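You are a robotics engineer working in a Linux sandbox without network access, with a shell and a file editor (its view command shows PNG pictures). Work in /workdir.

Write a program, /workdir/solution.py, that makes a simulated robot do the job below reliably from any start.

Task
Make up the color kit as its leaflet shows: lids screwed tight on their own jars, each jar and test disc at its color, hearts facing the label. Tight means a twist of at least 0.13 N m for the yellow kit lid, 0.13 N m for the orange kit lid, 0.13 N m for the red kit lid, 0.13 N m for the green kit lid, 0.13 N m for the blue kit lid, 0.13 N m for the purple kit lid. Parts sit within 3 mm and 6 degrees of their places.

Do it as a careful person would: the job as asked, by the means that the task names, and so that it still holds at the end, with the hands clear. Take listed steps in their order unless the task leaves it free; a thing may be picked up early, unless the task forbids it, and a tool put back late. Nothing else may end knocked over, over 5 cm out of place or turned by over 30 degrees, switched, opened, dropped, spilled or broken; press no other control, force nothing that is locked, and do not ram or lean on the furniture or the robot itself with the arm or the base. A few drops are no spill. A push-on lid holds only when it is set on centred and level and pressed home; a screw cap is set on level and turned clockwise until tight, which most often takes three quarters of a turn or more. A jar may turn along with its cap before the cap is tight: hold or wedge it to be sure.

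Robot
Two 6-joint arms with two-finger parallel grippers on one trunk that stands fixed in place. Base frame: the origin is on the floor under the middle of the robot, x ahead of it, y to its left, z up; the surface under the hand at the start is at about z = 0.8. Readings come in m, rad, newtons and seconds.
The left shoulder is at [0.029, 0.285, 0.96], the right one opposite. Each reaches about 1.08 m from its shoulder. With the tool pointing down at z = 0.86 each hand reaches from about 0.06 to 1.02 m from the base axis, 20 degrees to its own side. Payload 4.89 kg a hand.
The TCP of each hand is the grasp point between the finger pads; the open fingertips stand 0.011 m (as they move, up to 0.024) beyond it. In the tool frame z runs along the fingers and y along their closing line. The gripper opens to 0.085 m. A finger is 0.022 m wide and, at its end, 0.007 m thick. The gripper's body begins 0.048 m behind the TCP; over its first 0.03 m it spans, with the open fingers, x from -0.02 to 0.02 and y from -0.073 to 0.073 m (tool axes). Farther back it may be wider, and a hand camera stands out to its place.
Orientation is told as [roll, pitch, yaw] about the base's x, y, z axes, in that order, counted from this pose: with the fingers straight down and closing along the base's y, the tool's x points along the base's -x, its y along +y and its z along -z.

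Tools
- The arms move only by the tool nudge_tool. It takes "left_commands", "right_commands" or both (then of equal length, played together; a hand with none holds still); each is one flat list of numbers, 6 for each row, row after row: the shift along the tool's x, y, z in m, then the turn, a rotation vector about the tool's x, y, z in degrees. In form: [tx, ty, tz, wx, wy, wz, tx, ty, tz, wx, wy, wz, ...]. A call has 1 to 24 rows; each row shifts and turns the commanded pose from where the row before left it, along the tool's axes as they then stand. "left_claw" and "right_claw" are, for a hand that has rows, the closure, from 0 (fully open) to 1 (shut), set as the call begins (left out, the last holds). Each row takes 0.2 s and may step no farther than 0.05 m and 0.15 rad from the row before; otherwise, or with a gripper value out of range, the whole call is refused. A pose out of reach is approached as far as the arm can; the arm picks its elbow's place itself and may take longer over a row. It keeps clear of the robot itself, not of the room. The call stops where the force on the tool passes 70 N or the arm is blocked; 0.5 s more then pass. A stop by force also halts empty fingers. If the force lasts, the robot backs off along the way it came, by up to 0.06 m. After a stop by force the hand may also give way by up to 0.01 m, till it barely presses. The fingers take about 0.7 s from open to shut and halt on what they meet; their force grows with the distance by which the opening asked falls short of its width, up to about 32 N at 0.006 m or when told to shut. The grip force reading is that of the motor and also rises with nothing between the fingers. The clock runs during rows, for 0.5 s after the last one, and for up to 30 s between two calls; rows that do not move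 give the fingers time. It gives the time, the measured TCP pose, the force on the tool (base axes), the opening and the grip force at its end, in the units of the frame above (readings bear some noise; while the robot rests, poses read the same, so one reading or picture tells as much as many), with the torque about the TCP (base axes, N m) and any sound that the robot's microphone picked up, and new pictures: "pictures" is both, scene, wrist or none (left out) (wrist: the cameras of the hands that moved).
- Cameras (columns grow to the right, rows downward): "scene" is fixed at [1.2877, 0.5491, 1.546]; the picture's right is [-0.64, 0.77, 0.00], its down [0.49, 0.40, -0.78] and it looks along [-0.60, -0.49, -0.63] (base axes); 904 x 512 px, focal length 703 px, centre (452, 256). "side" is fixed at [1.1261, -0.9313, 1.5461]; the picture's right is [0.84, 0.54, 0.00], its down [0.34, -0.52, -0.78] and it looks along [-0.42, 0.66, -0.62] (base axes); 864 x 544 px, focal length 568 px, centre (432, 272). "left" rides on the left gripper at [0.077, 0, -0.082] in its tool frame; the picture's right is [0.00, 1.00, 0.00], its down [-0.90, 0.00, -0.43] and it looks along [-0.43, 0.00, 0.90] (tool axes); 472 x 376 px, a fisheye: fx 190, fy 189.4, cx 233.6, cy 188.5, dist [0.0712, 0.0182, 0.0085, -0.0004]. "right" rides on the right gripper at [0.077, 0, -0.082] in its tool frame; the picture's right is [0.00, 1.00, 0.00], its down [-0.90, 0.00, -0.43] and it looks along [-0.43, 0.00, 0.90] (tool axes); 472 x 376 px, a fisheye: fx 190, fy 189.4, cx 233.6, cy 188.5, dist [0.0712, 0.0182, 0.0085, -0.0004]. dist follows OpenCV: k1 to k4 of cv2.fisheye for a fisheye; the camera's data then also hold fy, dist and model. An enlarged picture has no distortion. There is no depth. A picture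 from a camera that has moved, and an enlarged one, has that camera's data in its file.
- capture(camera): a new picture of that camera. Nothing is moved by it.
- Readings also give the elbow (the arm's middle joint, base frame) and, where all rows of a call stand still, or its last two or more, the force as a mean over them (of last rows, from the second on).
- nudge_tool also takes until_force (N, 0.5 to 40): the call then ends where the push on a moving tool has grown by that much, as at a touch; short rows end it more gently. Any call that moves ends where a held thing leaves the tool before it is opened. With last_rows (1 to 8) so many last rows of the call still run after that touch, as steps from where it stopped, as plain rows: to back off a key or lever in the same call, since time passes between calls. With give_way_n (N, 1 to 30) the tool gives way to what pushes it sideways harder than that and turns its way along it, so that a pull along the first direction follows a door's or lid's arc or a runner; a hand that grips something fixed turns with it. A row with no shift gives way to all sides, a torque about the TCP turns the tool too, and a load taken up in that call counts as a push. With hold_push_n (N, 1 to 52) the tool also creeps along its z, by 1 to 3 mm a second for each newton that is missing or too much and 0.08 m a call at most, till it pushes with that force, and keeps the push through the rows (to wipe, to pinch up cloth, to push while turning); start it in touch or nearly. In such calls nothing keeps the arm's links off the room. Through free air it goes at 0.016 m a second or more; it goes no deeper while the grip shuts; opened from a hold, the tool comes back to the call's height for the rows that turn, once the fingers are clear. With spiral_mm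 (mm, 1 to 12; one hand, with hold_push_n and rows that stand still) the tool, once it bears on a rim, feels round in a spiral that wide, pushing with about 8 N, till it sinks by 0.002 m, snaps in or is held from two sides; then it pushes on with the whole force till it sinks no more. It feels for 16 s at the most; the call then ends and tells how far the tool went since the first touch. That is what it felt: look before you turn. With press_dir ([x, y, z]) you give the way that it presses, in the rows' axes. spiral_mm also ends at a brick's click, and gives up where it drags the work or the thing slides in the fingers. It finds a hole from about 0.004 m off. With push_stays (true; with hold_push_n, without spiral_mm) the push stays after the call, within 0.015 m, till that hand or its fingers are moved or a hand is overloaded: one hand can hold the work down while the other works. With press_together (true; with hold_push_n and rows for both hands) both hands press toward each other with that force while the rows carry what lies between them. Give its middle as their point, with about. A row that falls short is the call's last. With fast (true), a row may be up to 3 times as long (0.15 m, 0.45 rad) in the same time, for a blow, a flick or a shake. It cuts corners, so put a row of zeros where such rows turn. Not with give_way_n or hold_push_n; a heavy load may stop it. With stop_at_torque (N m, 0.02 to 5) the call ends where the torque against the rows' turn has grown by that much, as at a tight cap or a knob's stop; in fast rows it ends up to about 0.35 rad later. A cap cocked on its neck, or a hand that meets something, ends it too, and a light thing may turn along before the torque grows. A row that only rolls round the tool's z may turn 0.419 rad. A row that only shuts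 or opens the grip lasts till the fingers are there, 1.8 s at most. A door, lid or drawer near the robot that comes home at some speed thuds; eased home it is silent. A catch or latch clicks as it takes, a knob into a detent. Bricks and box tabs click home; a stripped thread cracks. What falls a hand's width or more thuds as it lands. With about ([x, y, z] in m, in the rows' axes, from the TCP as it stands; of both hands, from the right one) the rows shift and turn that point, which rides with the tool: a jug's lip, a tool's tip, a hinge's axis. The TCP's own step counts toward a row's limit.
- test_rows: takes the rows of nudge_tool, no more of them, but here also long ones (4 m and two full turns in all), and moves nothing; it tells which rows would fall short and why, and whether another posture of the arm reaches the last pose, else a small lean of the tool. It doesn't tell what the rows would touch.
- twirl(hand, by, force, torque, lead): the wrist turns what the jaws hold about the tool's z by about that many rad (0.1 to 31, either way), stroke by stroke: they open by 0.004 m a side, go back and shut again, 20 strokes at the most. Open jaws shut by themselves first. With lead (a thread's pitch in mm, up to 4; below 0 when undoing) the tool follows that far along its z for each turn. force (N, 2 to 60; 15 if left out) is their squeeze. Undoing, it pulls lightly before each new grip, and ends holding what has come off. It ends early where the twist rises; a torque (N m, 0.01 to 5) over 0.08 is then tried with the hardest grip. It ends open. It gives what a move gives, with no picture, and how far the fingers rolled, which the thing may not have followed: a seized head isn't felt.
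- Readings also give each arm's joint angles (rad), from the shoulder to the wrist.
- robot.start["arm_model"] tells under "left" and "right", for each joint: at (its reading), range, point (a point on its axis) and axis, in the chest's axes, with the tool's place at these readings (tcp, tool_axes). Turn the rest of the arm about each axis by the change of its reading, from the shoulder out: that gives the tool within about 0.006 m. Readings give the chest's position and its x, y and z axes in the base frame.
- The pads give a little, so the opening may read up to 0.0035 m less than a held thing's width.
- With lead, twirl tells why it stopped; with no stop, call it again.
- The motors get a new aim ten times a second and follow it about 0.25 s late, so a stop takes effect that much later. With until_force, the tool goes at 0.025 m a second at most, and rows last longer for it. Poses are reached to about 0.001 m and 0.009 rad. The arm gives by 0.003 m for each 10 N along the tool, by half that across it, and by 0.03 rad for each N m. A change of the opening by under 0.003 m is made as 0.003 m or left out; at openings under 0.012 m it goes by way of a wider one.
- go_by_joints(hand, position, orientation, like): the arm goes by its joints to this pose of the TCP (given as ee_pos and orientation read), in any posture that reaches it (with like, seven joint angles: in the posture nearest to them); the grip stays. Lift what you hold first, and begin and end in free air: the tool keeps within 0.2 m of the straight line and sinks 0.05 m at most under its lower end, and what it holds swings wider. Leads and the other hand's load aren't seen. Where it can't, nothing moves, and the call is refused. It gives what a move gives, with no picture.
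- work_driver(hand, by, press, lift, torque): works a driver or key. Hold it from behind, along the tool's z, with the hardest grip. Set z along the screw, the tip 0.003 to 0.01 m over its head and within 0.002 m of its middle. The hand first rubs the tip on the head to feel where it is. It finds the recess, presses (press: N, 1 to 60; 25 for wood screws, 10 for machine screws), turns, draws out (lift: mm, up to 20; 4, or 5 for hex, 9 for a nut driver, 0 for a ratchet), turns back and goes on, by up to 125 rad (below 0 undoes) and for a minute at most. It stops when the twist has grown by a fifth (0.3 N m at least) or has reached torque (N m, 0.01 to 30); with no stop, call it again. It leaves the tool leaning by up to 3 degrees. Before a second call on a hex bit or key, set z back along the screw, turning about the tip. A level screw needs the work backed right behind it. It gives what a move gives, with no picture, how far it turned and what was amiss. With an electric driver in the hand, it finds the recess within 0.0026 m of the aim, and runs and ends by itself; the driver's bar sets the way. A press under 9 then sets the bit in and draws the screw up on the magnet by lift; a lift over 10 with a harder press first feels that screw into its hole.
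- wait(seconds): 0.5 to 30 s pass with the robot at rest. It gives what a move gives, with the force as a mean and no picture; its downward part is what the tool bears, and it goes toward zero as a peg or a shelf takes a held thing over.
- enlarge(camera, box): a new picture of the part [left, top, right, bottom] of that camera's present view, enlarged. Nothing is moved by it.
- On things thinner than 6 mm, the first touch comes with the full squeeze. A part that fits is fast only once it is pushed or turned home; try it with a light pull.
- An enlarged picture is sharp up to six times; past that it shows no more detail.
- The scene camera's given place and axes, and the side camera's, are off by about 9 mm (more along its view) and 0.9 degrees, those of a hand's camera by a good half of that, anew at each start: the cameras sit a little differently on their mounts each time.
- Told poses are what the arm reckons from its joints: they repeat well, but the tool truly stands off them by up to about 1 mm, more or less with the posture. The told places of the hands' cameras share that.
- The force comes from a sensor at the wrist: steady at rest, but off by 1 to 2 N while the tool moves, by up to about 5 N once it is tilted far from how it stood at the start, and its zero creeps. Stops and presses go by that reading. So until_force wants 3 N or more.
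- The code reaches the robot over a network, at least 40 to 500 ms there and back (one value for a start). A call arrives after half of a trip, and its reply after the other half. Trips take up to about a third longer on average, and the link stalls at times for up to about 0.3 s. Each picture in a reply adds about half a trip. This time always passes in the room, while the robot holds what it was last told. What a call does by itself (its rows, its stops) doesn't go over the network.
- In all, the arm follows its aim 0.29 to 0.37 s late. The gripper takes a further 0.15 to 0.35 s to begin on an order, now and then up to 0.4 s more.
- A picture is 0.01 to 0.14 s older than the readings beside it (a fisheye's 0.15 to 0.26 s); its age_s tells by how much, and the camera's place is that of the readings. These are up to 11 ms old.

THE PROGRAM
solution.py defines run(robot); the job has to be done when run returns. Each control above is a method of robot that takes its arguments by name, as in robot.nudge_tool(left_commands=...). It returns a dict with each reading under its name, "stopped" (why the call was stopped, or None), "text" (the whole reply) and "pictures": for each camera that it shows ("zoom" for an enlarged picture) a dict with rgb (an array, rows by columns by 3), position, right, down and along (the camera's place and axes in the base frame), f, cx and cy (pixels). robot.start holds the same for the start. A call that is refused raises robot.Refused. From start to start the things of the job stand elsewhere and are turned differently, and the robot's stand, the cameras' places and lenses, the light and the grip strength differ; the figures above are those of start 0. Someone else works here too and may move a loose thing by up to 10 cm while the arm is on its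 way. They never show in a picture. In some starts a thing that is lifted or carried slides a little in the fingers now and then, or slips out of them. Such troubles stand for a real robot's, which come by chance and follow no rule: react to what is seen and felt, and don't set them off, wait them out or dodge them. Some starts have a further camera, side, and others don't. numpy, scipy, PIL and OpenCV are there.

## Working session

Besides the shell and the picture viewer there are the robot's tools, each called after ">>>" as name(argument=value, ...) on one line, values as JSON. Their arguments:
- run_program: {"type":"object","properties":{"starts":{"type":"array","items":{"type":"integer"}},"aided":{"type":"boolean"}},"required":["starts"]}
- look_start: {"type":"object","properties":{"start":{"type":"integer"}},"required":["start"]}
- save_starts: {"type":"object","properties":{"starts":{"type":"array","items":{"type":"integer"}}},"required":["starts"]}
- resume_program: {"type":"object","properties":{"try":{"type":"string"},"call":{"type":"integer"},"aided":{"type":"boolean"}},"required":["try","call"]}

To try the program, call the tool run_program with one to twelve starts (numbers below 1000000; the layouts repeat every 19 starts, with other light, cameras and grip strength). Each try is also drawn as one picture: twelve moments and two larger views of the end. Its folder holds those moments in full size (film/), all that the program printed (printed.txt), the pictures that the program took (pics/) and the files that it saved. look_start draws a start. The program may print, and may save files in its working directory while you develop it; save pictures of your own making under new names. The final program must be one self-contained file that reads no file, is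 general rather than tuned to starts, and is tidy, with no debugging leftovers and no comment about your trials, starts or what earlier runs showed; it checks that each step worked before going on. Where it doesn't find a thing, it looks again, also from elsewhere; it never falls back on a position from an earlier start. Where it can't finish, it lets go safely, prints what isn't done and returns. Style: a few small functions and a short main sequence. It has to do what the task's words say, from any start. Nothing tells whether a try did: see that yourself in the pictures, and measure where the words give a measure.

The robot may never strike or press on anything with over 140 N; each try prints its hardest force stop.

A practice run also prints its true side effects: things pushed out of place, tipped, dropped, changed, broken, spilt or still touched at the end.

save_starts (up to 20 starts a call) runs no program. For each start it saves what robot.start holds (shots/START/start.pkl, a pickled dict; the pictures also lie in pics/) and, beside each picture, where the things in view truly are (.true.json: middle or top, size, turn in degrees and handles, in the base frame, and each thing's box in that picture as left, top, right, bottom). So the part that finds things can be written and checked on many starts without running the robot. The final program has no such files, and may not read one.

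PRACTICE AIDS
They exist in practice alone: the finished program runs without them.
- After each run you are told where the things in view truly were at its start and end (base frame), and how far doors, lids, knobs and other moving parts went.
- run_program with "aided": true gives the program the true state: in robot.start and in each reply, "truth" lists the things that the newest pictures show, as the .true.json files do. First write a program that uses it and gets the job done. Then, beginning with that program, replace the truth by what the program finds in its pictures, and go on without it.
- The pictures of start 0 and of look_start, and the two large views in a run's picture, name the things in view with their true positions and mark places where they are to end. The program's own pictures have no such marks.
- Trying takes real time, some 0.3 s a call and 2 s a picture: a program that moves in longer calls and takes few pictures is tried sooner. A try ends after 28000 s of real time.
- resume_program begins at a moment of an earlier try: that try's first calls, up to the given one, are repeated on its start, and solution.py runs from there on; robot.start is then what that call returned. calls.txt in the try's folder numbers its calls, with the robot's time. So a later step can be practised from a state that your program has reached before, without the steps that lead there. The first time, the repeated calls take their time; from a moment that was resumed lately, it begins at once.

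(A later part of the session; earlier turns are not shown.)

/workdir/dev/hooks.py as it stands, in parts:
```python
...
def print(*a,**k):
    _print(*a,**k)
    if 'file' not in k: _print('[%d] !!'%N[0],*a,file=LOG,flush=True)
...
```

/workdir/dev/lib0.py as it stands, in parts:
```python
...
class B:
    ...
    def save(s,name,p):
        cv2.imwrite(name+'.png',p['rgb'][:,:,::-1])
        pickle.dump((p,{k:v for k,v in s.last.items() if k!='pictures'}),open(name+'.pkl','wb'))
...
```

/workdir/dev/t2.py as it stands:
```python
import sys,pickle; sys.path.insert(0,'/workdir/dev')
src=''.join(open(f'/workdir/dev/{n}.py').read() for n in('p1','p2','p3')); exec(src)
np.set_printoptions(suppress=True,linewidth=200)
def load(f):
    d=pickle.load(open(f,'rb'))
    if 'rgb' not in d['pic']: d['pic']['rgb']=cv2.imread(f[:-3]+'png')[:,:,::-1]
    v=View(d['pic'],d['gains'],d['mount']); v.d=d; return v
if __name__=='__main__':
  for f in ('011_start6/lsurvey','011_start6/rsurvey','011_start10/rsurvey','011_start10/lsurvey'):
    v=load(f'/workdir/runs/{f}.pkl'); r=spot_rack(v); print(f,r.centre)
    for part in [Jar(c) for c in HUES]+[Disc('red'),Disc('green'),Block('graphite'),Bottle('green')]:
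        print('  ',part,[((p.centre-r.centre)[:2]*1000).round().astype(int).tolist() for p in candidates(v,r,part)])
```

>>> run_program(starts=[57,59,62,63,65,66,68,70,74,75,90,102])

```text
start 57: the program ran to its end; ended at 1362 s after 791 calls; force stops 0; side effects: none; picture: runs/029_start57/film.png
truly, at the start (base frame, m): color kit rack middle [0.627, 0.05, 0.813], turned -90.0 degrees; yellow kit jar middle [0.647, 0.31, 0.82], turned 30.0 degrees; yellow test disc middle [0.638, -0.233, 0.826], turned -90.0 degrees; orange kit jar middle [0.726, 0.208, 0.82], turned 29.0 degrees; orange test disc middle [0.698, -0.233, 0.826], turned -90.0 degrees; red kit jar middle [0.627, 0.375, 0.82], turned -90.0 degrees; red test disc middle [0.638, -0.123, 0.826], turned -90.0 degrees; green kit jar middle [0.745, 0.378, 0.817], turned -7.0 degrees; green test disc middle [0.698, -0.178, 0.826], turned -90.0 degrees; blue kit jar middle [0.627, 0.231, 0.82], turned -90.0 degrees; blue test disc middle [0.698, -0.123, 0.826], turned -90.0 degrees; purple kit jar middle [0.738, 0.291, 0.819], turned -59.0 degrees; purple test disc middle [0.638, -0.178, 0.826], turned -90.0 degrees; green kit bottle middle [0.725, -0.311, 0.834], turned -45.0 degrees; graphite block middle [0.587, -0.302, 0.812], turned -87.0 degrees; yellow kit lid middle [0.511, -0.111, 0.809], turned 4.0 degrees
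truly, at the end (base frame, m): color kit rack middle [0.645, 0.045, 0.813], turned -93.0 degrees; yellow kit jar middle [0.703, 0.126, 0.828], turned -41.0 degrees; yellow test disc middle [0.665, 0.127, 0.827], turned -92.0 degrees; orange kit jar middle [0.7, 0.069, 0.828], turned -33.0 degrees; orange test disc middle [0.664, 0.073, 0.827], turned -93.0 degrees; red kit jar middle [0.698, 0.014, 0.828], turned 142.0 degrees; red test disc middle [0.66, 0.018, 0.827], turned -94.0 degrees; green kit jar middle [0.625, 0.13, 0.828], turned -14.0 degrees; green test disc middle [0.586, 0.131, 0.827], turned -92.0 degrees; blue kit jar middle [0.622, 0.073, 0.828], turned -171.0 degrees; blue test disc middle [0.584, 0.077, 0.827], turned -93.0 degrees; purple kit jar middle [0.619, 0.017, 0.828], turned -124.0 degrees; purple test disc middle [0.581, 0.021, 0.827], turned -94.0 degrees; green kit bottle middle [0.69, -0.045, 0.839], turned -48.0 degrees; graphite block middle [0.612, -0.041, 0.824], turned -93.0 degrees; yellow kit lid middle [0.703, 0.126, 0.839], turned -86.0 degrees
green disc: not in the fingers
The kit is made up.

start 59: the program ran to its end; ended at 1666 s after 879 calls; force stops 0; side effects: none; picture: runs/029_start59/film.png
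truly, at the start (base frame, m): color kit rack middle [0.584, 0.053, 0.813], turned -89.0 degrees; yellow kit jar middle [0.578, 0.306, 0.82], turned -89.0 degrees; yellow test disc middle [0.602, -0.23, 0.826], turned -89.0 degrees; orange kit jar middle [0.648, 0.235, 0.82], turned -89.0 degrees; orange test disc middle [0.662, -0.228, 0.826], turned -89.0 degrees; red kit jar middle [0.6, 0.395, 0.82], turned -112.0 degrees; red test disc middle [0.599, -0.12, 0.826], turned -89.0 degrees; green kit jar middle [0.669, 0.434, 0.82], turned 94.0 degrees; green test disc middle [0.66, -0.173, 0.826], turned -89.0 degrees; blue kit jar middle [0.58, 0.234, 0.82], turned -89.0 degrees; blue test disc middle [0.659, -0.118, 0.826], turned -89.0 degrees; purple kit jar middle [0.646, 0.307, 0.82], turned -89.0 degrees; purple test disc middle [0.6, -0.175, 0.826], turned -89.0 degrees; green kit bottle middle [0.686, -0.299, 0.834], turned -42.0 degrees; graphite block middle [0.552, -0.3, 0.812], turned -86.0 degrees; yellow kit lid middle [0.522, -0.119, 0.811], turned -112.0 degrees
truly, at the end (base frame, m): color kit rack middle [0.6, 0.045, 0.813], turned -92.0 degrees; yellow kit jar middle [0.657, 0.127, 0.828], turned -132.0 degrees; yellow test disc middle [0.618, 0.13, 0.827], turned -92.0 degrees; orange kit jar middle [0.656, 0.071, 0.828], turned -173.0 degrees; orange test disc middle [0.617, 0.071, 0.827], turned -91.0 degrees; red kit jar middle [0.654, 0.015, 0.828], turned 151.0 degrees; red test disc middle [0.615, 0.018, 0.827], turned -92.0 degrees; green kit jar middle [0.578, 0.129, 0.828], turned 25.0 degrees; green test disc middle [0.539, 0.129, 0.827], turned -91.0 degrees; blue kit jar middle [0.577, 0.073, 0.828], turned -136.0 degrees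; blue test disc middle [0.54, 0.073, 0.827], turned -92.0 degrees; purple kit jar middle [0.575, 0.017, 0.828], turned -115.0 degrees; purple test disc middle [0.538, 0.02, 0.827], turned -91.0 degrees; green kit bottle middle [0.647, -0.045, 0.839], turned -45.0 degrees; graphite block middle [0.569, -0.043, 0.824], turned -90.0 degrees; yellow kit lid middle [0.657, 0.127, 0.839], turned 129.0 degrees
red jar: not in the fingers
green lid: not on its jar
red lid: the fingers did not get it
red lid: the fingers did not get it
The kit is made up.

start 62: the program ran to its end; ended at 1267 s after 797 calls; force stops 0; side effects: none; picture: runs/029_start62/film.png
truly, at the start (base frame, m): color kit rack middle [0.546, 0.003, 0.813], turned -90.0 degrees; yellow kit jar middle [0.544, 0.256, 0.82], turned -90.0 degrees; yellow test disc middle [0.559, -0.28, 0.826], turned -90.0 degrees; orange kit jar middle [0.627, 0.163, 0.82], turned 45.0 degrees; orange test disc middle [0.619, -0.28, 0.826], turned -90.0 degrees; red kit jar middle [0.529, 0.331, 0.82], turned 147.0 degrees; red test disc middle [0.558, -0.17, 0.826], turned -90.0 degrees; green kit jar middle [0.613, 0.393, 0.818], turned -75.0 degrees; green test disc middle [0.619, -0.225, 0.826], turned -90.0 degrees; blue kit jar middle [0.552, 0.163, 0.82], turned -39.0 degrees; blue test disc middle [0.618, -0.17, 0.826], turned -90.0 degrees; purple kit jar middle [0.617, 0.297, 0.82], turned -73.0 degrees; purple test disc middle [0.559, -0.225, 0.826], turned -90.0 degrees; green kit bottle middle [0.507, -0.223, 0.834], turned 160.0 degrees; graphite block middle [0.509, -0.35, 0.812], turned -87.0 degrees; yellow kit lid middle [0.454, -0.16, 0.811], turned 2.0 degrees
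truly, at the end (base frame, m): color kit rack middle [0.554, -0.01, 0.813], turned -90.0 degrees; yellow kit jar middle [0.609, 0.074, 0.828], turned -93.0 degrees; yellow test disc middle [0.57, 0.073, 0.827], turned -89.0 degrees; orange kit jar middle [0.609, 0.018, 0.828], turned -36.0 degrees; orange test disc middle [0.57, 0.02, 0.827], turned -90.0 degrees; red kit jar middle [0.609, -0.038, 0.828], turned 33.0 degrees; red test disc middle [0.572, -0.036, 0.827], turned -90.0 degrees; green kit jar middle [0.53, 0.074, 0.828], turned -173.0 degrees; green test disc middle [0.492, 0.073, 0.827], turned -90.0 degrees; blue kit jar middle [0.53, 0.018, 0.828], turned -116.0 degrees; blue test disc middle [0.491, 0.02, 0.827], turned -90.0 degrees; purple kit jar middle [0.53, -0.038, 0.828], turned -154.0 degrees; purple test disc middle [0.491, -0.039, 0.827], turned -89.0 degrees; green kit bottle middle [0.603, -0.098, 0.839], turned 165.0 degrees; graphite block middle [0.525, -0.098, 0.824], turned -90.0 degrees; yellow kit lid middle [0.609, 0.074, 0.839], turned -122.0 degrees
blue jar: not in the fingers
yellow lid: not on its jar
The kit is made up.

start 63: the program ran to its end; ended at 1757 s after 945 calls; force stops 0; side effects: none; picture: runs/029_start63/film.png
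truly, at the start (base frame, m): color kit rack middle [0.527, -0.05, 0.813], turned -90.0 degrees; yellow kit jar middle [0.535, 0.23, 0.82], turned 127.0 degrees; yellow test disc middle [0.538, -0.333, 0.826], turned -90.0 degrees; orange kit jar middle [0.637, 0.13, 0.819], turned -96.0 degrees; orange test disc middle [0.598, -0.333, 0.826], turned -90.0 degrees; red kit jar middle [0.548, 0.325, 0.82], turned 156.0 degrees; red test disc middle [0.538, -0.223, 0.826], turned -90.0 degrees; green kit jar middle [0.613, 0.312, 0.82], turned 93.0 degrees; green test disc middle [0.598, -0.278, 0.826], turned -90.0 degrees; blue kit jar middle [0.527, 0.131, 0.82], turned -90.0 degrees; blue test disc middle [0.598, -0.223, 0.826], turned -90.0 degrees; purple kit jar middle [0.625, 0.222, 0.82], turned -163.0 degrees; purple test disc middle [0.538, -0.278, 0.826], turned -90.0 degrees; green kit bottle middle [0.587, -0.398, 0.834], turned -90.0 degrees; graphite block middle [0.487, -0.402, 0.812], turned -87.0 degrees; yellow kit lid middle [0.409, -0.221, 0.808], turned 80.0 degrees
truly, at the end (base frame, m): color kit rack middle [0.529, -0.057, 0.813], turned -90.0 degrees; yellow kit jar middle [0.606, 0.276, 0.824], turned 79.0 degrees; yellow test disc middle [0.545, 0.026, 0.827], turned -89.0 degrees; orange kit jar middle [0.584, -0.029, 0.828], turned -80.0 degrees; orange test disc middle [0.546, -0.028, 0.827], turned -89.0 degrees; red kit jar middle [0.584, -0.085, 0.828], turned 108.0 degrees; red test disc middle [0.548, -0.086, 0.827], turned -90.0 degrees; green kit jar middle [0.505, 0.026, 0.828], turned 96.0 degrees; green test disc middle [0.467, 0.026, 0.827], turned -89.0 degrees; blue kit jar middle [0.505, -0.03, 0.828], turned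 -108.0 degrees; blue test disc middle [0.467, -0.028, 0.827], turned -90.0 degrees; purple kit jar middle [0.578, 0.127, 0.824], turned -146.0 degrees; purple test disc middle [0.467, -0.087, 0.827], turned -90.0 degrees; green kit bottle middle [0.578, -0.144, 0.839], turned -90.0 degrees; graphite block middle [0.499, -0.146, 0.824], turned -90.0 degrees; yellow kit lid middle [0.41, -0.22, 0.808], turned 82.0 degrees
purple jar: not in the fingers
purple jar: not found
purple jar: not found
yellow jar: the fingers did not get it
yellow jar: not in the fingers
yellow jar: not found
purple jar: not found
purple jar: not found
purple jar: not found
yellow jar: not found
yellow jar: not found
yellow jar: not found
Not done: purple jar, yellow jar, purple lid, yellow lid.

start 65: the program ran to its end; ended at 1464 s after 819 calls; force stops 0; side effects: none; picture: runs/029_start65/film.png
truly, at the start (base frame, m): color kit rack middle [0.683, 0.003, 0.813], turned -90.0 degrees; yellow kit jar middle [0.682, 0.256, 0.82], turned -90.0 degrees; yellow test disc middle [0.694, -0.28, 0.826], turned -90.0 degrees; orange kit jar middle [0.751, 0.184, 0.82], turned -90.0 degrees; orange test disc middle [0.754, -0.28, 0.826], turned -90.0 degrees; red kit jar middle [0.682, 0.328, 0.82], turned -90.0 degrees; red test disc middle [0.694, -0.17, 0.826], turned -90.0 degrees; green kit jar middle [0.768, 0.35, 0.82], turned 17.0 degrees; green test disc middle [0.754, -0.225, 0.826], turned -90.0 degrees; blue kit jar middle [0.683, 0.184, 0.82], turned -90.0 degrees; blue test disc middle [0.754, -0.17, 0.826], turned -90.0 degrees; purple kit jar middle [0.75, 0.256, 0.82], turned -90.0 degrees; purple test disc middle [0.694, -0.225, 0.826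], turned -90.0 degrees; green kit bottle middle [0.744, -0.345, 0.834], turned -90.0 degrees; graphite block middle [0.644, -0.349, 0.812], turned -87.0 degrees; yellow kit lid middle [0.617, -0.167, 0.811], turned -113.0 degrees
truly, at the end (base frame, m): color kit rack middle [0.695, -0.006, 0.813], turned -91.0 degrees; yellow kit jar middle [0.75, 0.077, 0.828], turned 148.0 degrees; yellow test disc middle [0.714, 0.079, 0.827], turned -90.0 degrees; orange kit jar middle [0.75, 0.021, 0.828], turned -177.0 degrees; orange test disc middle [0.713, 0.023, 0.827], turned -90.0 degrees; red kit jar middle [0.749, -0.035, 0.828], turned -155.0 degrees; red test disc middle [0.713, -0.033, 0.827], turned -91.0 degrees; green kit jar middle [0.671, 0.078, 0.828], turned -37.0 degrees; green test disc middle [0.635, 0.078, 0.827], turned -91.0 degrees; blue kit jar middle [0.671, 0.022, 0.828], turned -143.0 degrees; blue test disc middle [0.634, 0.025, 0.827], turned -90.0 degrees; purple kit jar middle [0.67, -0.034, 0.828], turned -112.0 degrees; purple test disc middle [0.633, -0.034, 0.827], turned -91.0 degrees; green kit bottle middle [0.742, -0.094, 0.839], turned -92.0 degrees; graphite block middle [0.664, -0.092, 0.824], turned -91.0 degrees; yellow kit lid middle [0.75, 0.077, 0.839], turned 139.0 degrees
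The kit is made up.

start 66: the program ran to its end; ended at 1538 s after 793 calls; force stops 0; side effects: none; picture: runs/029_start66/film.png
truly, at the start (base frame, m): color kit rack middle [0.577, -0.05, 0.813], turned -90.0 degrees; yellow kit jar middle [0.577, 0.203, 0.82], turned -90.0 degrees; yellow test disc middle [0.588, -0.333, 0.826], turned -90.0 degrees; orange kit jar middle [0.663, 0.114, 0.82], turned -74.0 degrees; orange test disc middle [0.648, -0.333, 0.826], turned -90.0 degrees; red kit jar middle [0.577, 0.275, 0.82], turned -90.0 degrees; red test disc middle [0.588, -0.223, 0.826], turned -90.0 degrees; green kit jar middle [0.611, 0.343, 0.818], turned -104.0 degrees; green test disc middle [0.648, -0.278, 0.826], turned -90.0 degrees; blue kit jar middle [0.577, 0.131, 0.82], turned -90.0 degrees; blue test disc middle [0.648, -0.223, 0.826], turned -90.0 degrees; purple kit jar middle [0.675, 0.195, 0.82], turned -92.0 degrees; purple test disc middle [0.588, -0.278, 0.826], turned -90.0 degrees; green kit bottle middle [0.637, -0.398, 0.834], turned -90.0 degrees; graphite block middle [0.537, -0.402, 0.812], turned -87.0 degrees; yellow kit lid middle [0.493, -0.205, 0.811], turned 112.0 degrees
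truly, at the end (base frame, m): color kit rack middle [0.589, -0.057, 0.813], turned -92.0 degrees; yellow kit jar middle [0.647, 0.025, 0.828], turned -107.0 degrees; yellow test disc middle [0.61, 0.025, 0.827], turned -92.0 degrees; orange kit jar middle [0.644, -0.031, 0.828], turned -155.0 degrees; orange test disc middle [0.607, -0.028, 0.827], turned -93.0 degrees; red kit jar middle [0.643, -0.087, 0.828], turned 139.0 degrees; red test disc middle [0.604, -0.084, 0.827], turned -93.0 degrees; green kit jar middle [0.568, 0.028, 0.828], turned -142.0 degrees; green test disc middle [0.532, 0.03, 0.827], turned -92.0 degrees; blue kit jar middle [0.566, -0.028, 0.828], turned -177.0 degrees; blue test disc middle [0.528, -0.027, 0.827], turned -93.0 degrees; purple kit jar middle [0.564, -0.084, 0.828], turned -145.0 degrees; purple test disc middle [0.525, -0.081, 0.827], turned -93.0 degrees; green kit bottle middle [0.633, -0.147, 0.839], turned -94.0 degrees; graphite block middle [0.555, -0.143, 0.824], turned -92.0 degrees; yellow kit lid middle [0.647, 0.025, 0.839], turned 18.0 degrees
The kit is made up.

start 68: the program ran to its end; ended at 1553 s after 876 calls; force stops 0; side effects: none; picture: runs/029_start68/film.png
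truly, at the start (base frame, m): color kit rack middle [0.624, -0.048, 0.813], turned -90.0 degrees; yellow kit jar middle [0.623, 0.205, 0.82], turned -90.0 degrees; yellow test disc middle [0.636, -0.331, 0.826], turned -90.0 degrees; orange kit jar middle [0.691, 0.133, 0.82], turned -90.0 degrees; orange test disc middle [0.696, -0.331, 0.826], turned -90.0 degrees; red kit jar middle [0.624, 0.346, 0.817], turned -167.0 degrees; red test disc middle [0.636, -0.221, 0.826], turned -90.0 degrees; green kit jar middle [0.709, 0.327, 0.82], turned 92.0 degrees; green test disc middle [0.696, -0.276, 0.826], turned -90.0 degrees; blue kit jar middle [0.595, 0.126, 0.82], turned 95.0 degrees; blue test disc middle [0.696, -0.221, 0.826], turned -90.0 degrees; purple kit jar middle [0.733, 0.26, 0.819], turned 90.0 degrees; purple test disc middle [0.636, -0.276, 0.826], turned -90.0 degrees; green kit bottle middle [0.686, -0.396, 0.834], turned -90.0 degrees; graphite block middle [0.586, -0.4, 0.812], turned -87.0 degrees; yellow kit lid middle [0.532, -0.226, 0.811], turned 133.0 degrees
truly, at the end (base frame, m): color kit rack middle [0.64, -0.054, 0.813], turned -92.0 degrees; yellow kit jar middle [0.697, 0.027, 0.828], turned -147.0 degrees; yellow test disc middle [0.661, 0.03, 0.827], turned -92.0 degrees; orange kit jar middle [0.695, -0.029, 0.828], turned -178.0 degrees; orange test disc middle [0.659, -0.025, 0.827], turned -91.0 degrees; red kit jar middle [0.693, -0.084, 0.828], turned 141.0 degrees; red test disc middle [0.657, -0.082, 0.827], turned -92.0 degrees; green kit jar middle [0.618, 0.03, 0.828], turned 71.0 degrees; green test disc middle [0.582, 0.033, 0.827], turned -92.0 degrees; blue kit jar middle [0.616, -0.026, 0.828], turned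 51.0 degrees; blue test disc middle [0.58, -0.025, 0.827], turned -93.0 degrees; purple kit jar middle [0.614, -0.082, 0.828], turned 126.0 degrees; purple test disc middle [0.578, -0.08, 0.827], turned -92.0 degrees; green kit bottle middle [0.685, -0.143, 0.839], turned -92.0 degrees; graphite block middle [0.608, -0.14, 0.824], turned -92.0 degrees; yellow kit lid middle [0.697, 0.027, 0.839], turned 15.0 degrees
graphite block: it does not go into its place
The kit is made up.

start 70: the program ran to its end; ended at 1496 s after 783 calls; force stops 0; side effects: none; picture: runs/029_start70/film.png
truly, at the start (base frame, m): color kit rack middle [0.546, -0.033, 0.813], turned -98.0 degrees; yellow kit jar middle [0.564, 0.206, 0.82], turned -28.0 degrees; yellow test disc middle [0.596, -0.324, 0.826], turned -89.0 degrees; orange kit jar middle [0.644, 0.141, 0.82], turned -89.0 degrees; orange test disc middle [0.656, -0.323, 0.826], turned -89.0 degrees; red kit jar middle [0.573, 0.284, 0.82], turned -89.0 degrees; red test disc middle [0.594, -0.214, 0.826], turned -89.0 degrees; green kit jar middle [0.647, 0.3, 0.82], turned 27.0 degrees; green test disc middle [0.655, -0.268, 0.826], turned -89.0 degrees; blue kit jar middle [0.576, 0.14, 0.82], turned -89.0 degrees; blue test disc middle [0.654, -0.213, 0.826], turned -89.0 degrees; purple kit jar middle [0.684, 0.209, 0.819], turned 141.0 degrees; purple test disc middle [0.595, -0.269, 0.826], turned -89.0 degrees; green kit bottle middle [0.688, -0.404, 0.834], turned 104.0 degrees; graphite block middle [0.547, -0.394, 0.812], turned -86.0 degrees; yellow kit lid middle [0.48, -0.198, 0.811], turned 104.0 degrees
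truly, at the end (base frame, m): color kit rack middle [0.563, -0.036, 0.813], turned -100.0 degrees; yellow kit jar middle [0.631, 0.036, 0.828], turned -91.0 degrees; yellow test disc middle [0.595, 0.042, 0.827], turned -100.0 degrees; orange kit jar middle [0.622, -0.019, 0.828], turned -160.0 degrees; orange test disc middle [0.585, -0.013, 0.827], turned -100.0 degrees; red kit jar middle [0.612, -0.074, 0.828], turned 145.0 degrees; red test disc middle [0.575, -0.068, 0.827], turned -100.0 degrees; green kit jar middle [0.554, 0.05, 0.828], turned -61.0 degrees; green test disc middle [0.517, 0.058, 0.827], turned -100.0 degrees; blue kit jar middle [0.544, -0.005, 0.828], turned -55.0 degrees; blue test disc middle [0.508, 0.003, 0.827], turned -100.0 degrees; purple kit jar middle [0.534, -0.06, 0.828], turned 77.0 degrees; purple test disc middle [0.498, -0.054, 0.827], turned -100.0 degrees; green kit bottle middle [0.595, -0.131, 0.839], turned 92.0 degrees; graphite block middle [0.518, -0.117, 0.824], turned -99.0 degrees; yellow kit lid middle [0.631, 0.036, 0.839], turned 9.0 degrees
The kit is made up.

start 74: the program ran to its end; ended at 1400 s after 799 calls; force stops 0; side effects: none; picture: runs/029_start74/film.png
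truly, at the start (base frame, m): color kit rack middle [0.527, 0.0, 0.813], turned -90.0 degrees; yellow kit jar middle [0.527, 0.253, 0.82], turned -90.0 degrees; yellow test disc middle [0.538, -0.283, 0.826], turned -90.0 degrees; orange kit jar middle [0.626, 0.191, 0.82], turned 129.0 degrees; orange test disc middle [0.598, -0.283, 0.826], turned -90.0 degrees; red kit jar middle [0.551, 0.361, 0.82], turned 77.0 degrees; red test disc middle [0.538, -0.173, 0.826], turned -90.0 degrees; green kit jar middle [0.642, 0.379, 0.818], turned -21.0 degrees; green test disc middle [0.598, -0.228, 0.826], turned -90.0 degrees; blue kit jar middle [0.54, 0.161, 0.82], turned 115.0 degrees; blue test disc middle [0.598, -0.173, 0.826], turned -90.0 degrees; purple kit jar middle [0.623, 0.305, 0.82], turned 39.0 degrees; purple test disc middle [0.538, -0.228, 0.826], turned -90.0 degrees; green kit bottle middle [0.621, -0.356, 0.834], turned 163.0 degrees; graphite block middle [0.487, -0.352, 0.812], turned -87.0 degrees; yellow kit lid middle [0.461, -0.17, 0.811], turned -113.0 degrees
truly, at the end (base frame, m): color kit rack middle [0.541, -0.009, 0.813], turned -91.0 degrees; yellow kit jar middle [0.597, 0.073, 0.828], turned -98.0 degrees; yellow test disc middle [0.558, 0.073, 0.827], turned -90.0 degrees; orange kit jar middle [0.596, 0.017, 0.828], turned 66.0 degrees; orange test disc middle [0.559, 0.02, 0.827], turned -91.0 degrees; red kit jar middle [0.594, -0.039, 0.828], turned 10.0 degrees; red test disc middle [0.558, -0.036, 0.827], turned -91.0 degrees; green kit jar middle [0.518, 0.075, 0.828], turned -19.0 degrees; green test disc middle [0.479, 0.075, 0.827], turned -90.0 degrees; blue kit jar middle [0.517, 0.019, 0.828], turned 20.0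 degrees; blue test disc middle [0.478, 0.022, 0.827], turned -91.0 degrees; purple kit jar middle [0.516, -0.037, 0.828], turned -65.0 degrees; purple test disc middle [0.477, -0.037, 0.827], turned -90.0 degrees; green kit bottle middle [0.587, -0.097, 0.839], turned 162.0 degrees; graphite block middle [0.509, -0.096, 0.824], turned -92.0 degrees; yellow kit lid middle [0.597, 0.073, 0.839], turned 144.0 degrees
yellow jar: not in the fingers
The kit is made up.

start 75: the program ran to its end; ended at 1952 s after 1113 calls; force stops 0; side effects: none; picture: runs/029_start75/film.png
truly, at the start (base frame, m): color kit rack middle [0.674, -0.034, 0.813], turned -90.0 degrees; yellow kit jar middle [0.627, 0.203, 0.82], turned -90.0 degrees; yellow test disc middle [0.638, -0.333, 0.826], turned -90.0 degrees; orange kit jar middle [0.673, 0.136, 0.82], turned -144.0 degrees; orange test disc middle [0.698, -0.333, 0.826], turned -90.0 degrees; red kit jar middle [0.615, 0.316, 0.82], turned 28.0 degrees; red test disc middle [0.638, -0.223, 0.826], turned -90.0 degrees; green kit jar middle [0.725, 0.272, 0.82], turned 157.0 degrees; green test disc middle [0.698, -0.278, 0.826], turned -90.0 degrees; blue kit jar middle [0.602, 0.128, 0.82], turned 9.0 degrees; blue test disc middle [0.698, -0.223, 0.826], turned -90.0 degrees; purple kit jar middle [0.695, 0.203, 0.82], turned -90.0 degrees; purple test disc middle [0.638, -0.278, 0.826], turned -90.0 degrees; green kit bottle middle [0.687, -0.398, 0.834], turned -90.0 degrees; graphite block middle [0.587, -0.402, 0.812], turned -87.0 degrees; yellow kit lid middle [0.548, -0.135, 0.811], turned -138.0 degrees
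truly, at the end (base frame, m): color kit rack middle [0.683, -0.028, 0.813], turned -86.0 degrees; yellow kit jar middle [0.732, 0.059, 0.828], turned -135.0 degrees; yellow test disc middle [0.693, 0.058, 0.827], turned -87.0 degrees; orange kit jar middle [0.736, 0.002, 0.828], turned 137.0 degrees; orange test disc middle [0.699, 0.002, 0.827], turned -85.0 degrees; red kit jar middle [0.739, -0.052, 0.828], turned -44.0 degrees; red test disc middle [0.703, -0.054, 0.827], turned -85.0 degrees; green kit jar middle [0.654, 0.053, 0.828], turned 119.0 degrees; green test disc middle [0.614, 0.052, 0.827], turned -87.0 degrees; blue kit jar middle [0.657, -0.002, 0.828], turned -56.0 degrees; blue test disc middle [0.62, -0.003, 0.827], turned -86.0 degrees; purple kit jar middle [0.661, -0.058, 0.828], turned -118.0 degrees; purple test disc middle [0.622, -0.059, 0.827], turned -87.0 degrees; green kit bottle middle [0.737, -0.113, 0.839], turned 85.0 degrees; graphite block middle [0.658, -0.118, 0.824], turned -85.0 degrees; yellow kit lid middle [0.732, 0.059, 0.839], turned 42.0 degrees
green bottle: not in the fingers
green bottle: not in the fingers
green bottle: it does not go into its place
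The kit is made up.

start 90: the program ran to its end; ended at 1705 s after 912 calls; force stops 0; side effects: none; picture: runs/029_start90/film.png
truly, at the start (base frame, m): color kit rack middle [0.526, 0.03, 0.813], turned -176.0 degrees; yellow kit jar middle [0.519, 0.309, 0.82], turned -82.0 degrees; yellow test disc middle [0.538, -0.283, 0.826], turned -90.0 degrees; orange kit jar middle [0.595, 0.181, 0.82], turned -90.0 degrees; orange test disc middle [0.598, -0.283, 0.826], turned -90.0 degrees; red kit jar middle [0.532, 0.393, 0.817], turned -89.0 degrees; red test disc middle [0.538, -0.173, 0.826], turned -90.0 degrees; green kit jar middle [0.612, 0.332, 0.82], turned 81.0 degrees; green test disc middle [0.598, -0.228, 0.826], turned -90.0 degrees; blue kit jar middle [0.527, 0.181, 0.82], turned -90.0 degrees; blue test disc middle [0.598, -0.173, 0.826], turned -90.0 degrees; purple kit jar middle [0.595, 0.253, 0.82], turned -90.0 degrees; purple test disc middle [0.538, -0.228, 0.826], turned -90.0 degrees; green kit bottle middle [0.606, -0.361, 0.834], turned -173.0 degrees; graphite block middle [0.487, -0.352, 0.812], turned -87.0 degrees; yellow kit lid middle [0.478, -0.122, 0.811], turned 2.0 degrees
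truly, at the end (base frame, m): color kit rack middle [0.538, 0.017, 0.813], turned -178.0 degrees; yellow kit jar middle [0.624, -0.034, 0.828], turned 60.0 degrees; yellow test disc middle [0.624, 0.005, 0.827], turned -178.0 degrees; orange kit jar middle [0.568, -0.036, 0.828], turned 84.0 degrees; orange test disc middle [0.568, 0.002, 0.827], turned -178.0 degrees; red kit jar middle [0.512, -0.039, 0.828], turned 123.0 degrees; red test disc middle [0.512, 0.0, 0.827], turned -178.0 degrees; green kit jar middle [0.621, 0.045, 0.828], turned -69.0 degrees; green test disc middle [0.62, 0.081, 0.827], turned -179.0 degrees; blue kit jar middle [0.565, 0.042, 0.828], turned 136.0 degrees; blue test disc middle [0.562, 0.079, 0.827], turned -178.0 degrees; purple kit jar middle [0.51, 0.04, 0.828], turned 87.0 degrees; purple test disc middle [0.509, 0.078, 0.827], turned -177.0 degrees; green kit bottle middle [0.453, -0.034, 0.839], turned 100.0 degrees; graphite block middle [0.45, 0.044, 0.824], turned -178.0 degrees; yellow kit lid middle [0.624, -0.034, 0.839], turned 144.0 degrees
purple disc: not found
purple disc: not found
purple disc: not found
purple disc: not found
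The kit is made up.

start 102: the program ran to its end; ended at 1559 s after 816 calls; force stops 0; side effects: none; picture: runs/029_start102/film.png
truly, at the start (base frame, m): color kit rack middle [0.617, -0.055, 0.813], turned 176.0 degrees; yellow kit jar middle [0.627, 0.203, 0.82], turned -90.0 degrees; yellow test disc middle [0.638, -0.333, 0.826], turned -90.0 degrees; orange kit jar middle [0.695, 0.131, 0.82], turned -90.0 degrees; orange test disc middle [0.698, -0.333, 0.826], turned -90.0 degrees; red kit jar middle [0.665, 0.343, 0.818], turned -58.0 degrees; red test disc middle [0.638, -0.223, 0.826], turned -90.0 degrees; green kit jar middle [0.738, 0.27, 0.819], turned -67.0 degrees; green test disc middle [0.698, -0.278, 0.826], turned -90.0 degrees; blue kit jar middle [0.627, 0.131, 0.82], turned -90.0 degrees; blue test disc middle [0.698, -0.223, 0.826], turned -90.0 degrees; purple kit jar middle [0.695, 0.203, 0.82], turned -90.0 degrees; purple test disc middle [0.638, -0.278, 0.826], turned -90.0 degrees; green kit bottle middle [0.654, -0.401, 0.834], turned -112.0 degrees; graphite block middle [0.587, -0.402, 0.812], turned -87.0 degrees; yellow kit lid middle [0.561, -0.22, 0.811], turned -113.0 degrees
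truly, at the end (base frame, m): color kit rack middle [0.613, -0.058, 0.813], turned 171.0 degrees; yellow kit jar middle [0.687, -0.126, 0.828], turned 119.0 degrees; yellow test disc middle [0.691, -0.088, 0.827], turned 170.0 degrees; orange kit jar middle [0.631, -0.116, 0.828], turned 153.0 degrees; orange test disc middle [0.639, -0.079, 0.827], turned 171.0 degrees; red kit jar middle [0.576, -0.107, 0.828], turned 131.0 degrees; red test disc middle [0.583, -0.071, 0.827], turned 170.0 degrees; green kit jar middle [0.7, -0.048, 0.828], turned -160.0 degrees; green test disc middle [0.707, -0.011, 0.827], turned 171.0 degrees; blue kit jar middle [0.645, -0.038, 0.828], turned 118.0 degrees; blue test disc middle [0.652, -0.001, 0.827], turned 171.0 degrees; purple kit jar middle [0.589, -0.029, 0.828], turned 121.0 degrees; purple test disc middle [0.597, 0.008, 0.827], turned 170.0 degrees; green kit bottle middle [0.518, -0.09, 0.839], turned 148.0 degrees; graphite block middle [0.532, -0.013, 0.824], turned 171.0 degrees; yellow kit lid middle [0.687, -0.126, 0.839], turned -68.0 degrees
The kit is made up.
```

```bash
cd /workdir; ls runs/029_start63 runs/029_start63/film; sed -n 1,5p runs/029_start63/calls.txt | cut -c1-200
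```

```text
runs/029_start63:
calls.txt
film
film.png
pics
printed.txt
solution.py

runs/029_start63/film:
00_0s.png
01_52s.png
02_99s.png
03_163s.png
04_265s.png
05_406s.png
06_623s.png
07_770s.png
08_962s.png
09_1187s.png
10_1461s.png
11_1757s.png
1 1.5 s nudge_tool
2 4.5 s nudge_tool
3 4.9 s capture
4 8.1 s nudge_tool
5 9.9 s nudge_tool
```

View /workdir/runs/029_start63/film.png

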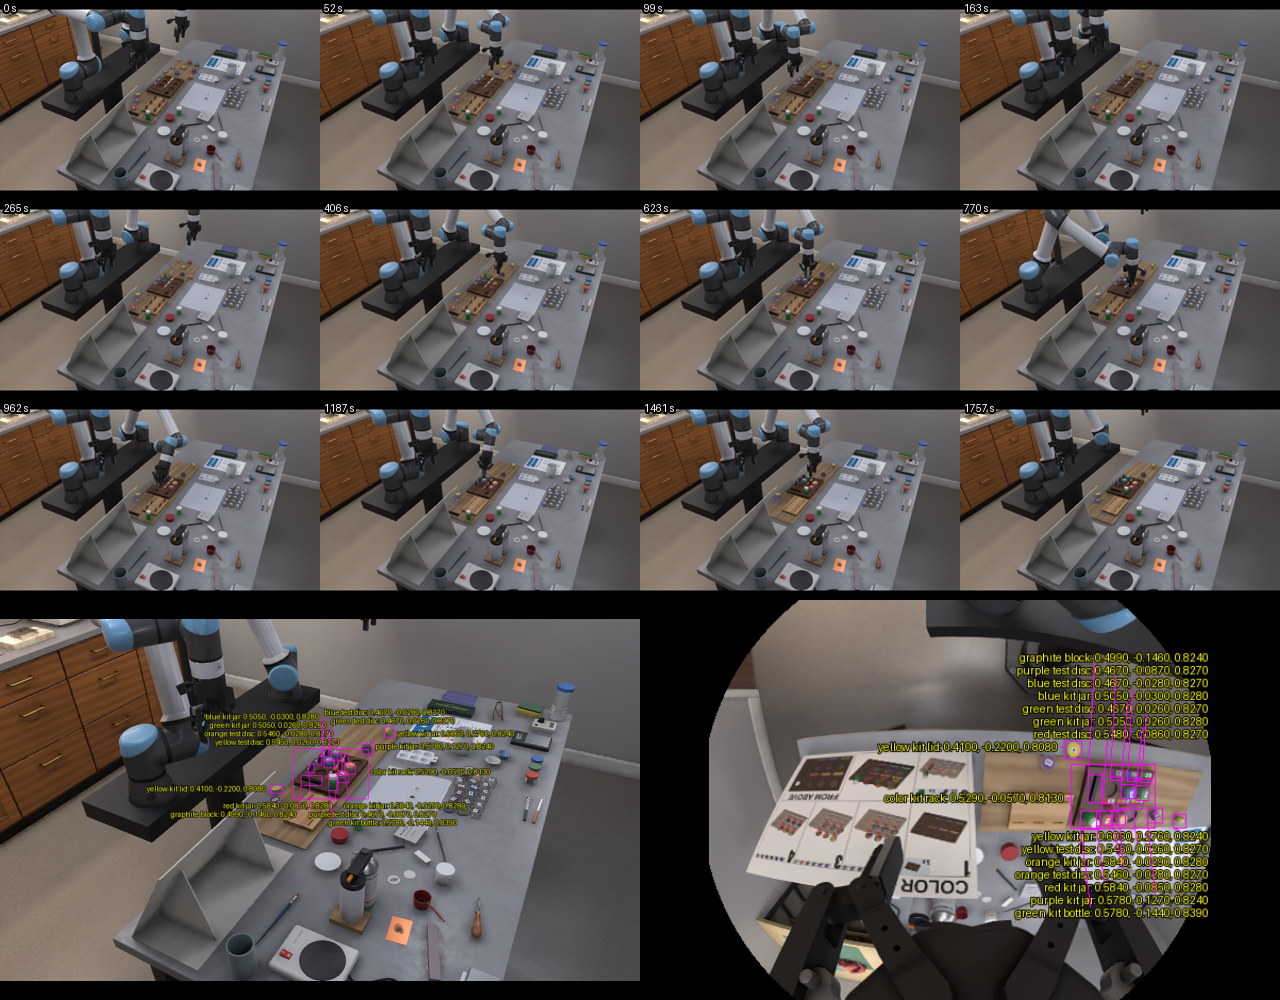

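```bash
cd /workdir; ls runs/029_start63/pics | wc -l; ls runs/029_start63/pics | sed -n 1,140p | tr '\n' ' '; cat dev/sheet.py; cat dev/t52.py | head -40
```

```text
598
000_left.json 000_left.png 000_right.json 000_right.png 000_scene.json 000_scene.png 000_side.json 000_side.png 003_right.json 003_right.png 007_zoom.json 007_zoom.png 011_zoom.json 011_zoom.png 015_zoom.json 015_zoom.png 017_zoom.json 017_zoom.png 020_zoom.json 020_zoom.png 025_left.json 025_left.png 029_zoom.json 029_zoom.png 033_zoom.json 033_zoom.png 037_zoom.json 037_zoom.png 039_zoom.json 039_zoom.png 042_zoom.json 042_zoom.png 046_zoom.json 046_zoom.png 050_left.json 050_left.png 051_zoom.json 051_zoom.png 055_zoom.json 055_zoom.png 070_zoom.json 070_zoom.png 073_zoom.json 073_zoom.png 078_left.json 078_left.png 081_left.json 081_left.png 085_left.json 085_left.png 086_zoom.json 086_zoom.png 091_right.json 091_right.png 092_zoom.json 092_zoom.png 097_zoom.json 097_zoom.png 1002_zoom.json 1002_zoom.png 1004_zoom.json 1004_zoom.png 1007_zoom.json 1007_zoom.png 1009_zoom.json 1009_zoom.png 100_zoom.json 100_zoom.png 107_left.json 107_left.png 111_left.json 111_left.png 114_left.json 114_left.png 115_zoom.json 115_zoom.png 120_right.json 120_right.png 121_zoom.json 121_zoom.png 128_left.json 128_left.png 129_zoom.json 129_zoom.png 131_zoom.json 131_zoom.png 134_zoom.json 134_zoom.png 142_zoom.json 142_zoom.png 143_zoom.json 143_zoom.png 149_zoom.json 149_zoom.png 151_zoom.json 151_zoom.png 156_left.json 156_left.png 157_zoom.json 157_zoom.png 158_zoom.json 158_zoom.png 161_zoom.json 161_zoom.png 169_zoom.json 169_zoom.png 170_zoom.json 170_zoom.png 176_zoom.json 176_zoom.png 178_zoom.json 178_zoom.png 183_left.json 183_left.png 184_zoom.json 184_zoom.png 187_zoom.json 187_zoom.png 195_zoom.json 195_zoom.png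 196_zoom.json 196_zoom.png 202_zoom.json 202_zoom.png 204_zoom.json 204_zoom.png 208_left.json 208_left.png 209_zoom.json 209_zoom.png 210_zoom.json 210_zoom.png 214_zoom.json 214_zoom.png 222_zoom.json 222_zoom.png 223_zoom.json 223_zoom.png 228_zoom.json 228_zoom.png import sys,glob,os,cv2,numpy as np
run,a,b=sys.argv[1],int(sys.argv[2]),int(sys.argv[3]); S=int(sys.argv[4]) if len(sys.argv)>4 else 130; C=1600//S
F=sorted([(int(os.path.basename(f).split('_')[0]),f) for f in glob.glob(f'/workdir/runs/{run}/pics/*.png')]); F=[x for x in F if a<=x[0]<=b]
M=np.zeros((S*((len(F)+C-1)//C),S*C,3),np.uint8)
for i,(n,f) in enumerate(F):
    im=cv2.imread(f); k=S/max(im.shape[:2]); im=cv2.resize(im,None,fx=k,fy=k,interpolation=cv2.INTER_AREA)[:S,:S]; cv2.putText(im,str(n),(2,12),0,0.45,(0,255,255),1)
    M[i//C*S:i//C*S+im.shape[0],i%C*S:i%C*S+im.shape[1]]=im
cv2.imwrite('/workdir/v/m.png',M)
from t2 import *
import json
def pic(run,name):
    d=json.load(open(f'/workdir/runs/{run}/pics/{name}.json')); d={k:(np.array(v) if isinstance(v,list) else v) for k,v in d.items()}
    d['rgb']=cv2.imread(f'/workdir/runs/{run}/pics/{name}.png')[:,:,::-1]; return d
def calib(run,side,first,names,verbose=True):
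    g=white_balance(pic(run,'000_'+side)); rack=spot_rack(View(pic(run,first),g,np.zeros(6))); S=[]
    if verbose: print('gains',g,'rack',rack.centre,np.degrees(rack.yaw))
    for n in names:
        v=View(pic(run,n),g,np.zeros(6)); r=spot_rack(v); rack=r or rack; m=read_labels(v,rack); S.append((v,m))
        if verbose: print(n,r and (r.centre.round(4),np.degrees(r.yaw).round(1)),len(m),[np.round(fit_outline(v, LABEL_OUTLINE, SHADES[c], Frame(rack.point(p), rack.axes), [0.002, 0.002, 0.001, 0, 0, 0.01], 120)[1],2).tolist() for c,p in LABELS.items()])
    mount,mis=fit_mount(S,rack)
    if verbose: print(mount.round(4),mis)
    return g,mount,rack,S
if __name__=='__main__':
    calib('025_start71','right','003_right',['006_zoom','009_zoom','013_zoom','015_zoom','018_zoom'])
    calib('025_start71','right','019_right',['024_zoom','027_zoom','031_zoom','033_zoom','036_zoom'])
```

```bash
cd /workdir; python3 - <<'E'
from PIL import Image, ImageDraw
import glob
S=[57,59,62,65,66,68,70,74,75,90,102]
ims=[]
for s in S:
    f=sorted(glob.glob(f'runs/029_start{s}/film/*.png'))[-1]
    im=Image.open(f).convert('RGB'); w,h=im.size
    c=im.crop((int(w*.2),int(h*.12),int(w*.75),int(h*.8))).resize((500,350),Image.LANCZOS); ImageDraw.Draw(c).text((5,5),str(s),fill='yellow'); ims.append(c)
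M=Image.new('RGB',(2000,1050))
for i,c in enumerate(ims): M.paste(c,(i%4*500,i//4*350))
M.save('v/ends.png'); print(w,h)
E
```

```text
640 400
```

View /workdir/v/ends.png

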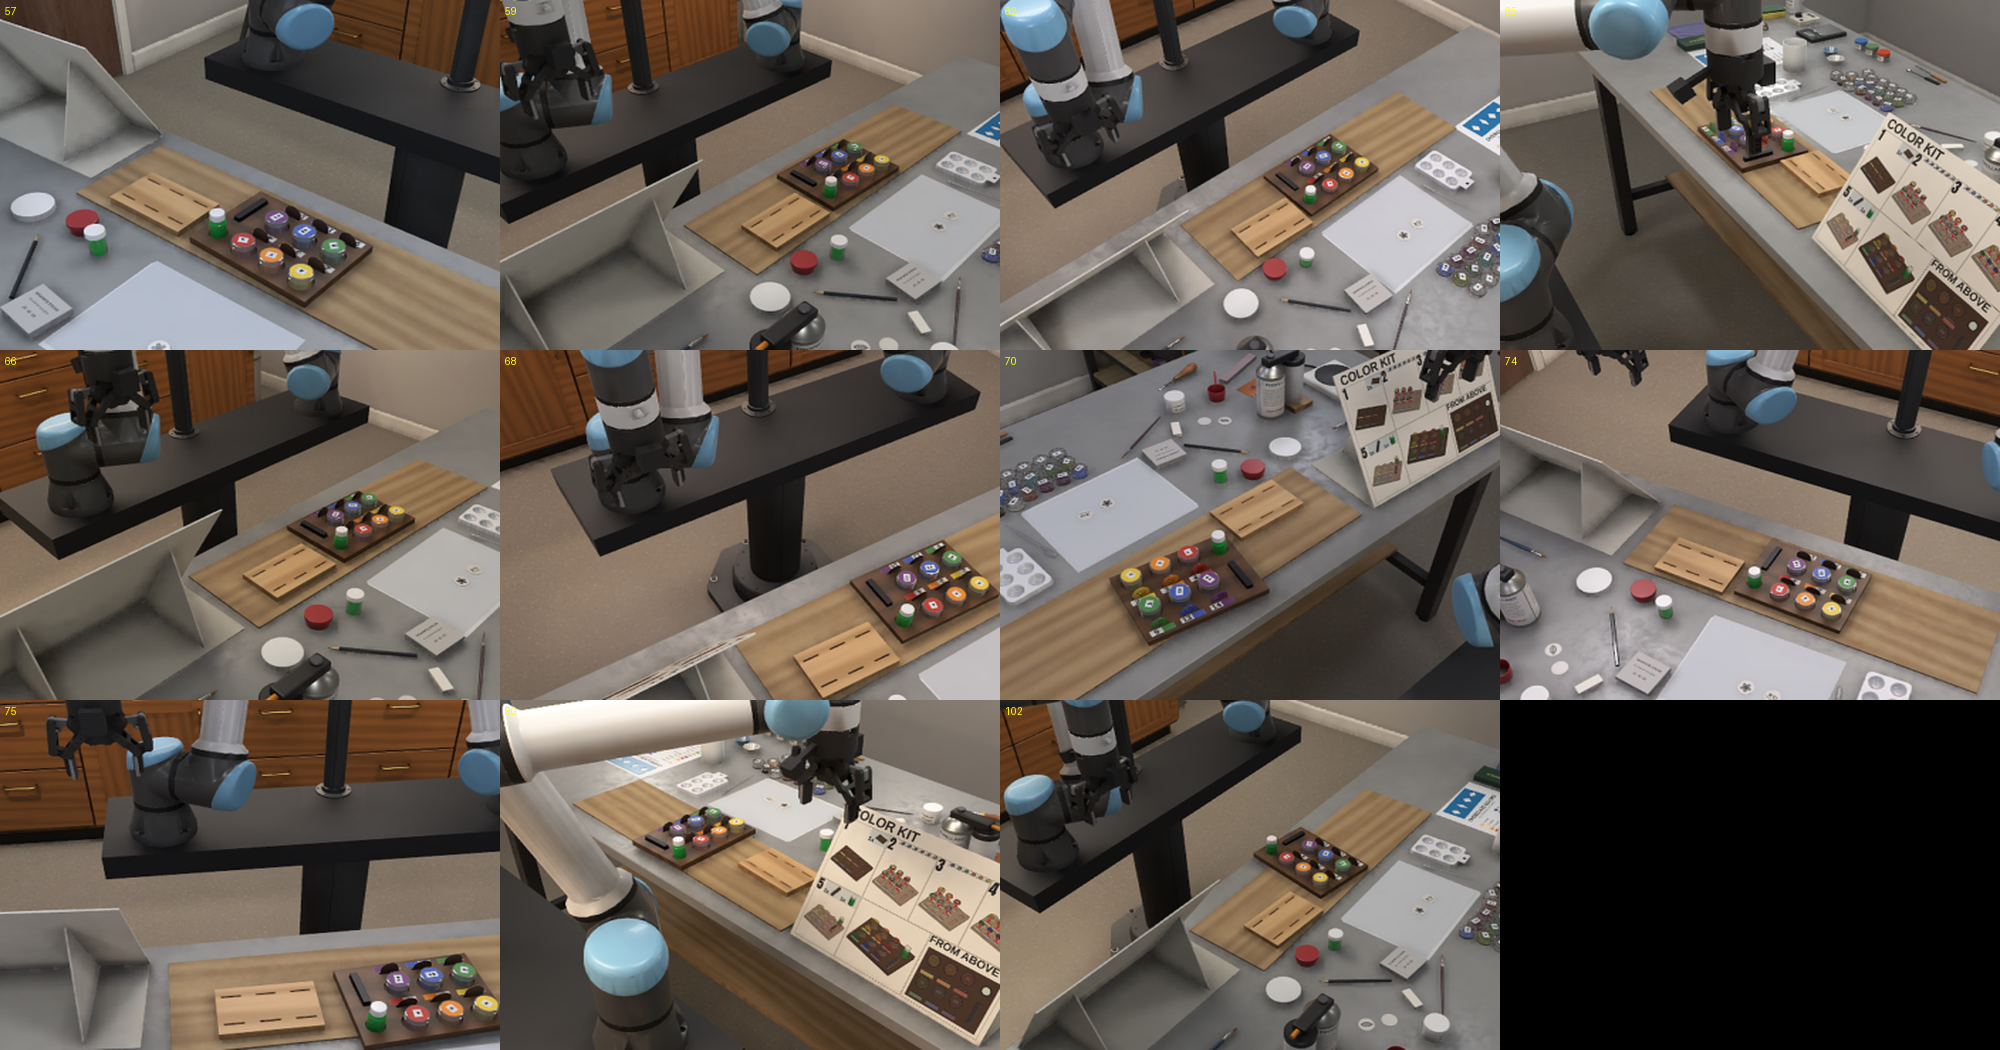

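```bash
cd /workdir; ls runs/029_start65/film; tail -3 runs/029_start65/calls.txt; python3 dev/sheet.py 029_start63 50 135 260; sed -n 50,75p runs/029_start63/calls.txt | tr '\n' ';'
```

```text
00_0s.png
01_47s.png
02_83s.png
03_141s.png
04_226s.png
05_360s.png
06_497s.png
07_684s.png
08_847s.png
09_1044s.png
10_1221s.png
11_1464s.png
817 1458.3 s nudge_tool
818 1460.5 s nudge_tool
819 1464.1 s nudge_tool
50 89.5 s nudge_tool;51 91.3 s nudge_tool;52 92.7 s nudge_tool;53 94.5 s nudge_tool;54 96.1 s nudge_tool;55 96.4 s enlarge;56 98.9 s nudge_tool;57 99.2 s enlarge;58 101.2 s nudge_tool;59 103.1 s nudge_tool;60 105.7 s nudge_tool;61 106.0 s capture;62 107.7 s nudge_tool;63 109.5 s nudge_tool;64 109.8 s capture;65 112.8 s nudge_tool;66 114.5 s nudge_tool;67 114.8 s capture;68 115.4 s enlarge;69 118.7 s nudge_tool;70 123.4 s nudge_tool;71 126.0 s nudge_tool;72 126.3 s capture;73 126.9 s enlarge;74 130.0 s nudge_tool;75 132.4 s nudge_tool;
```

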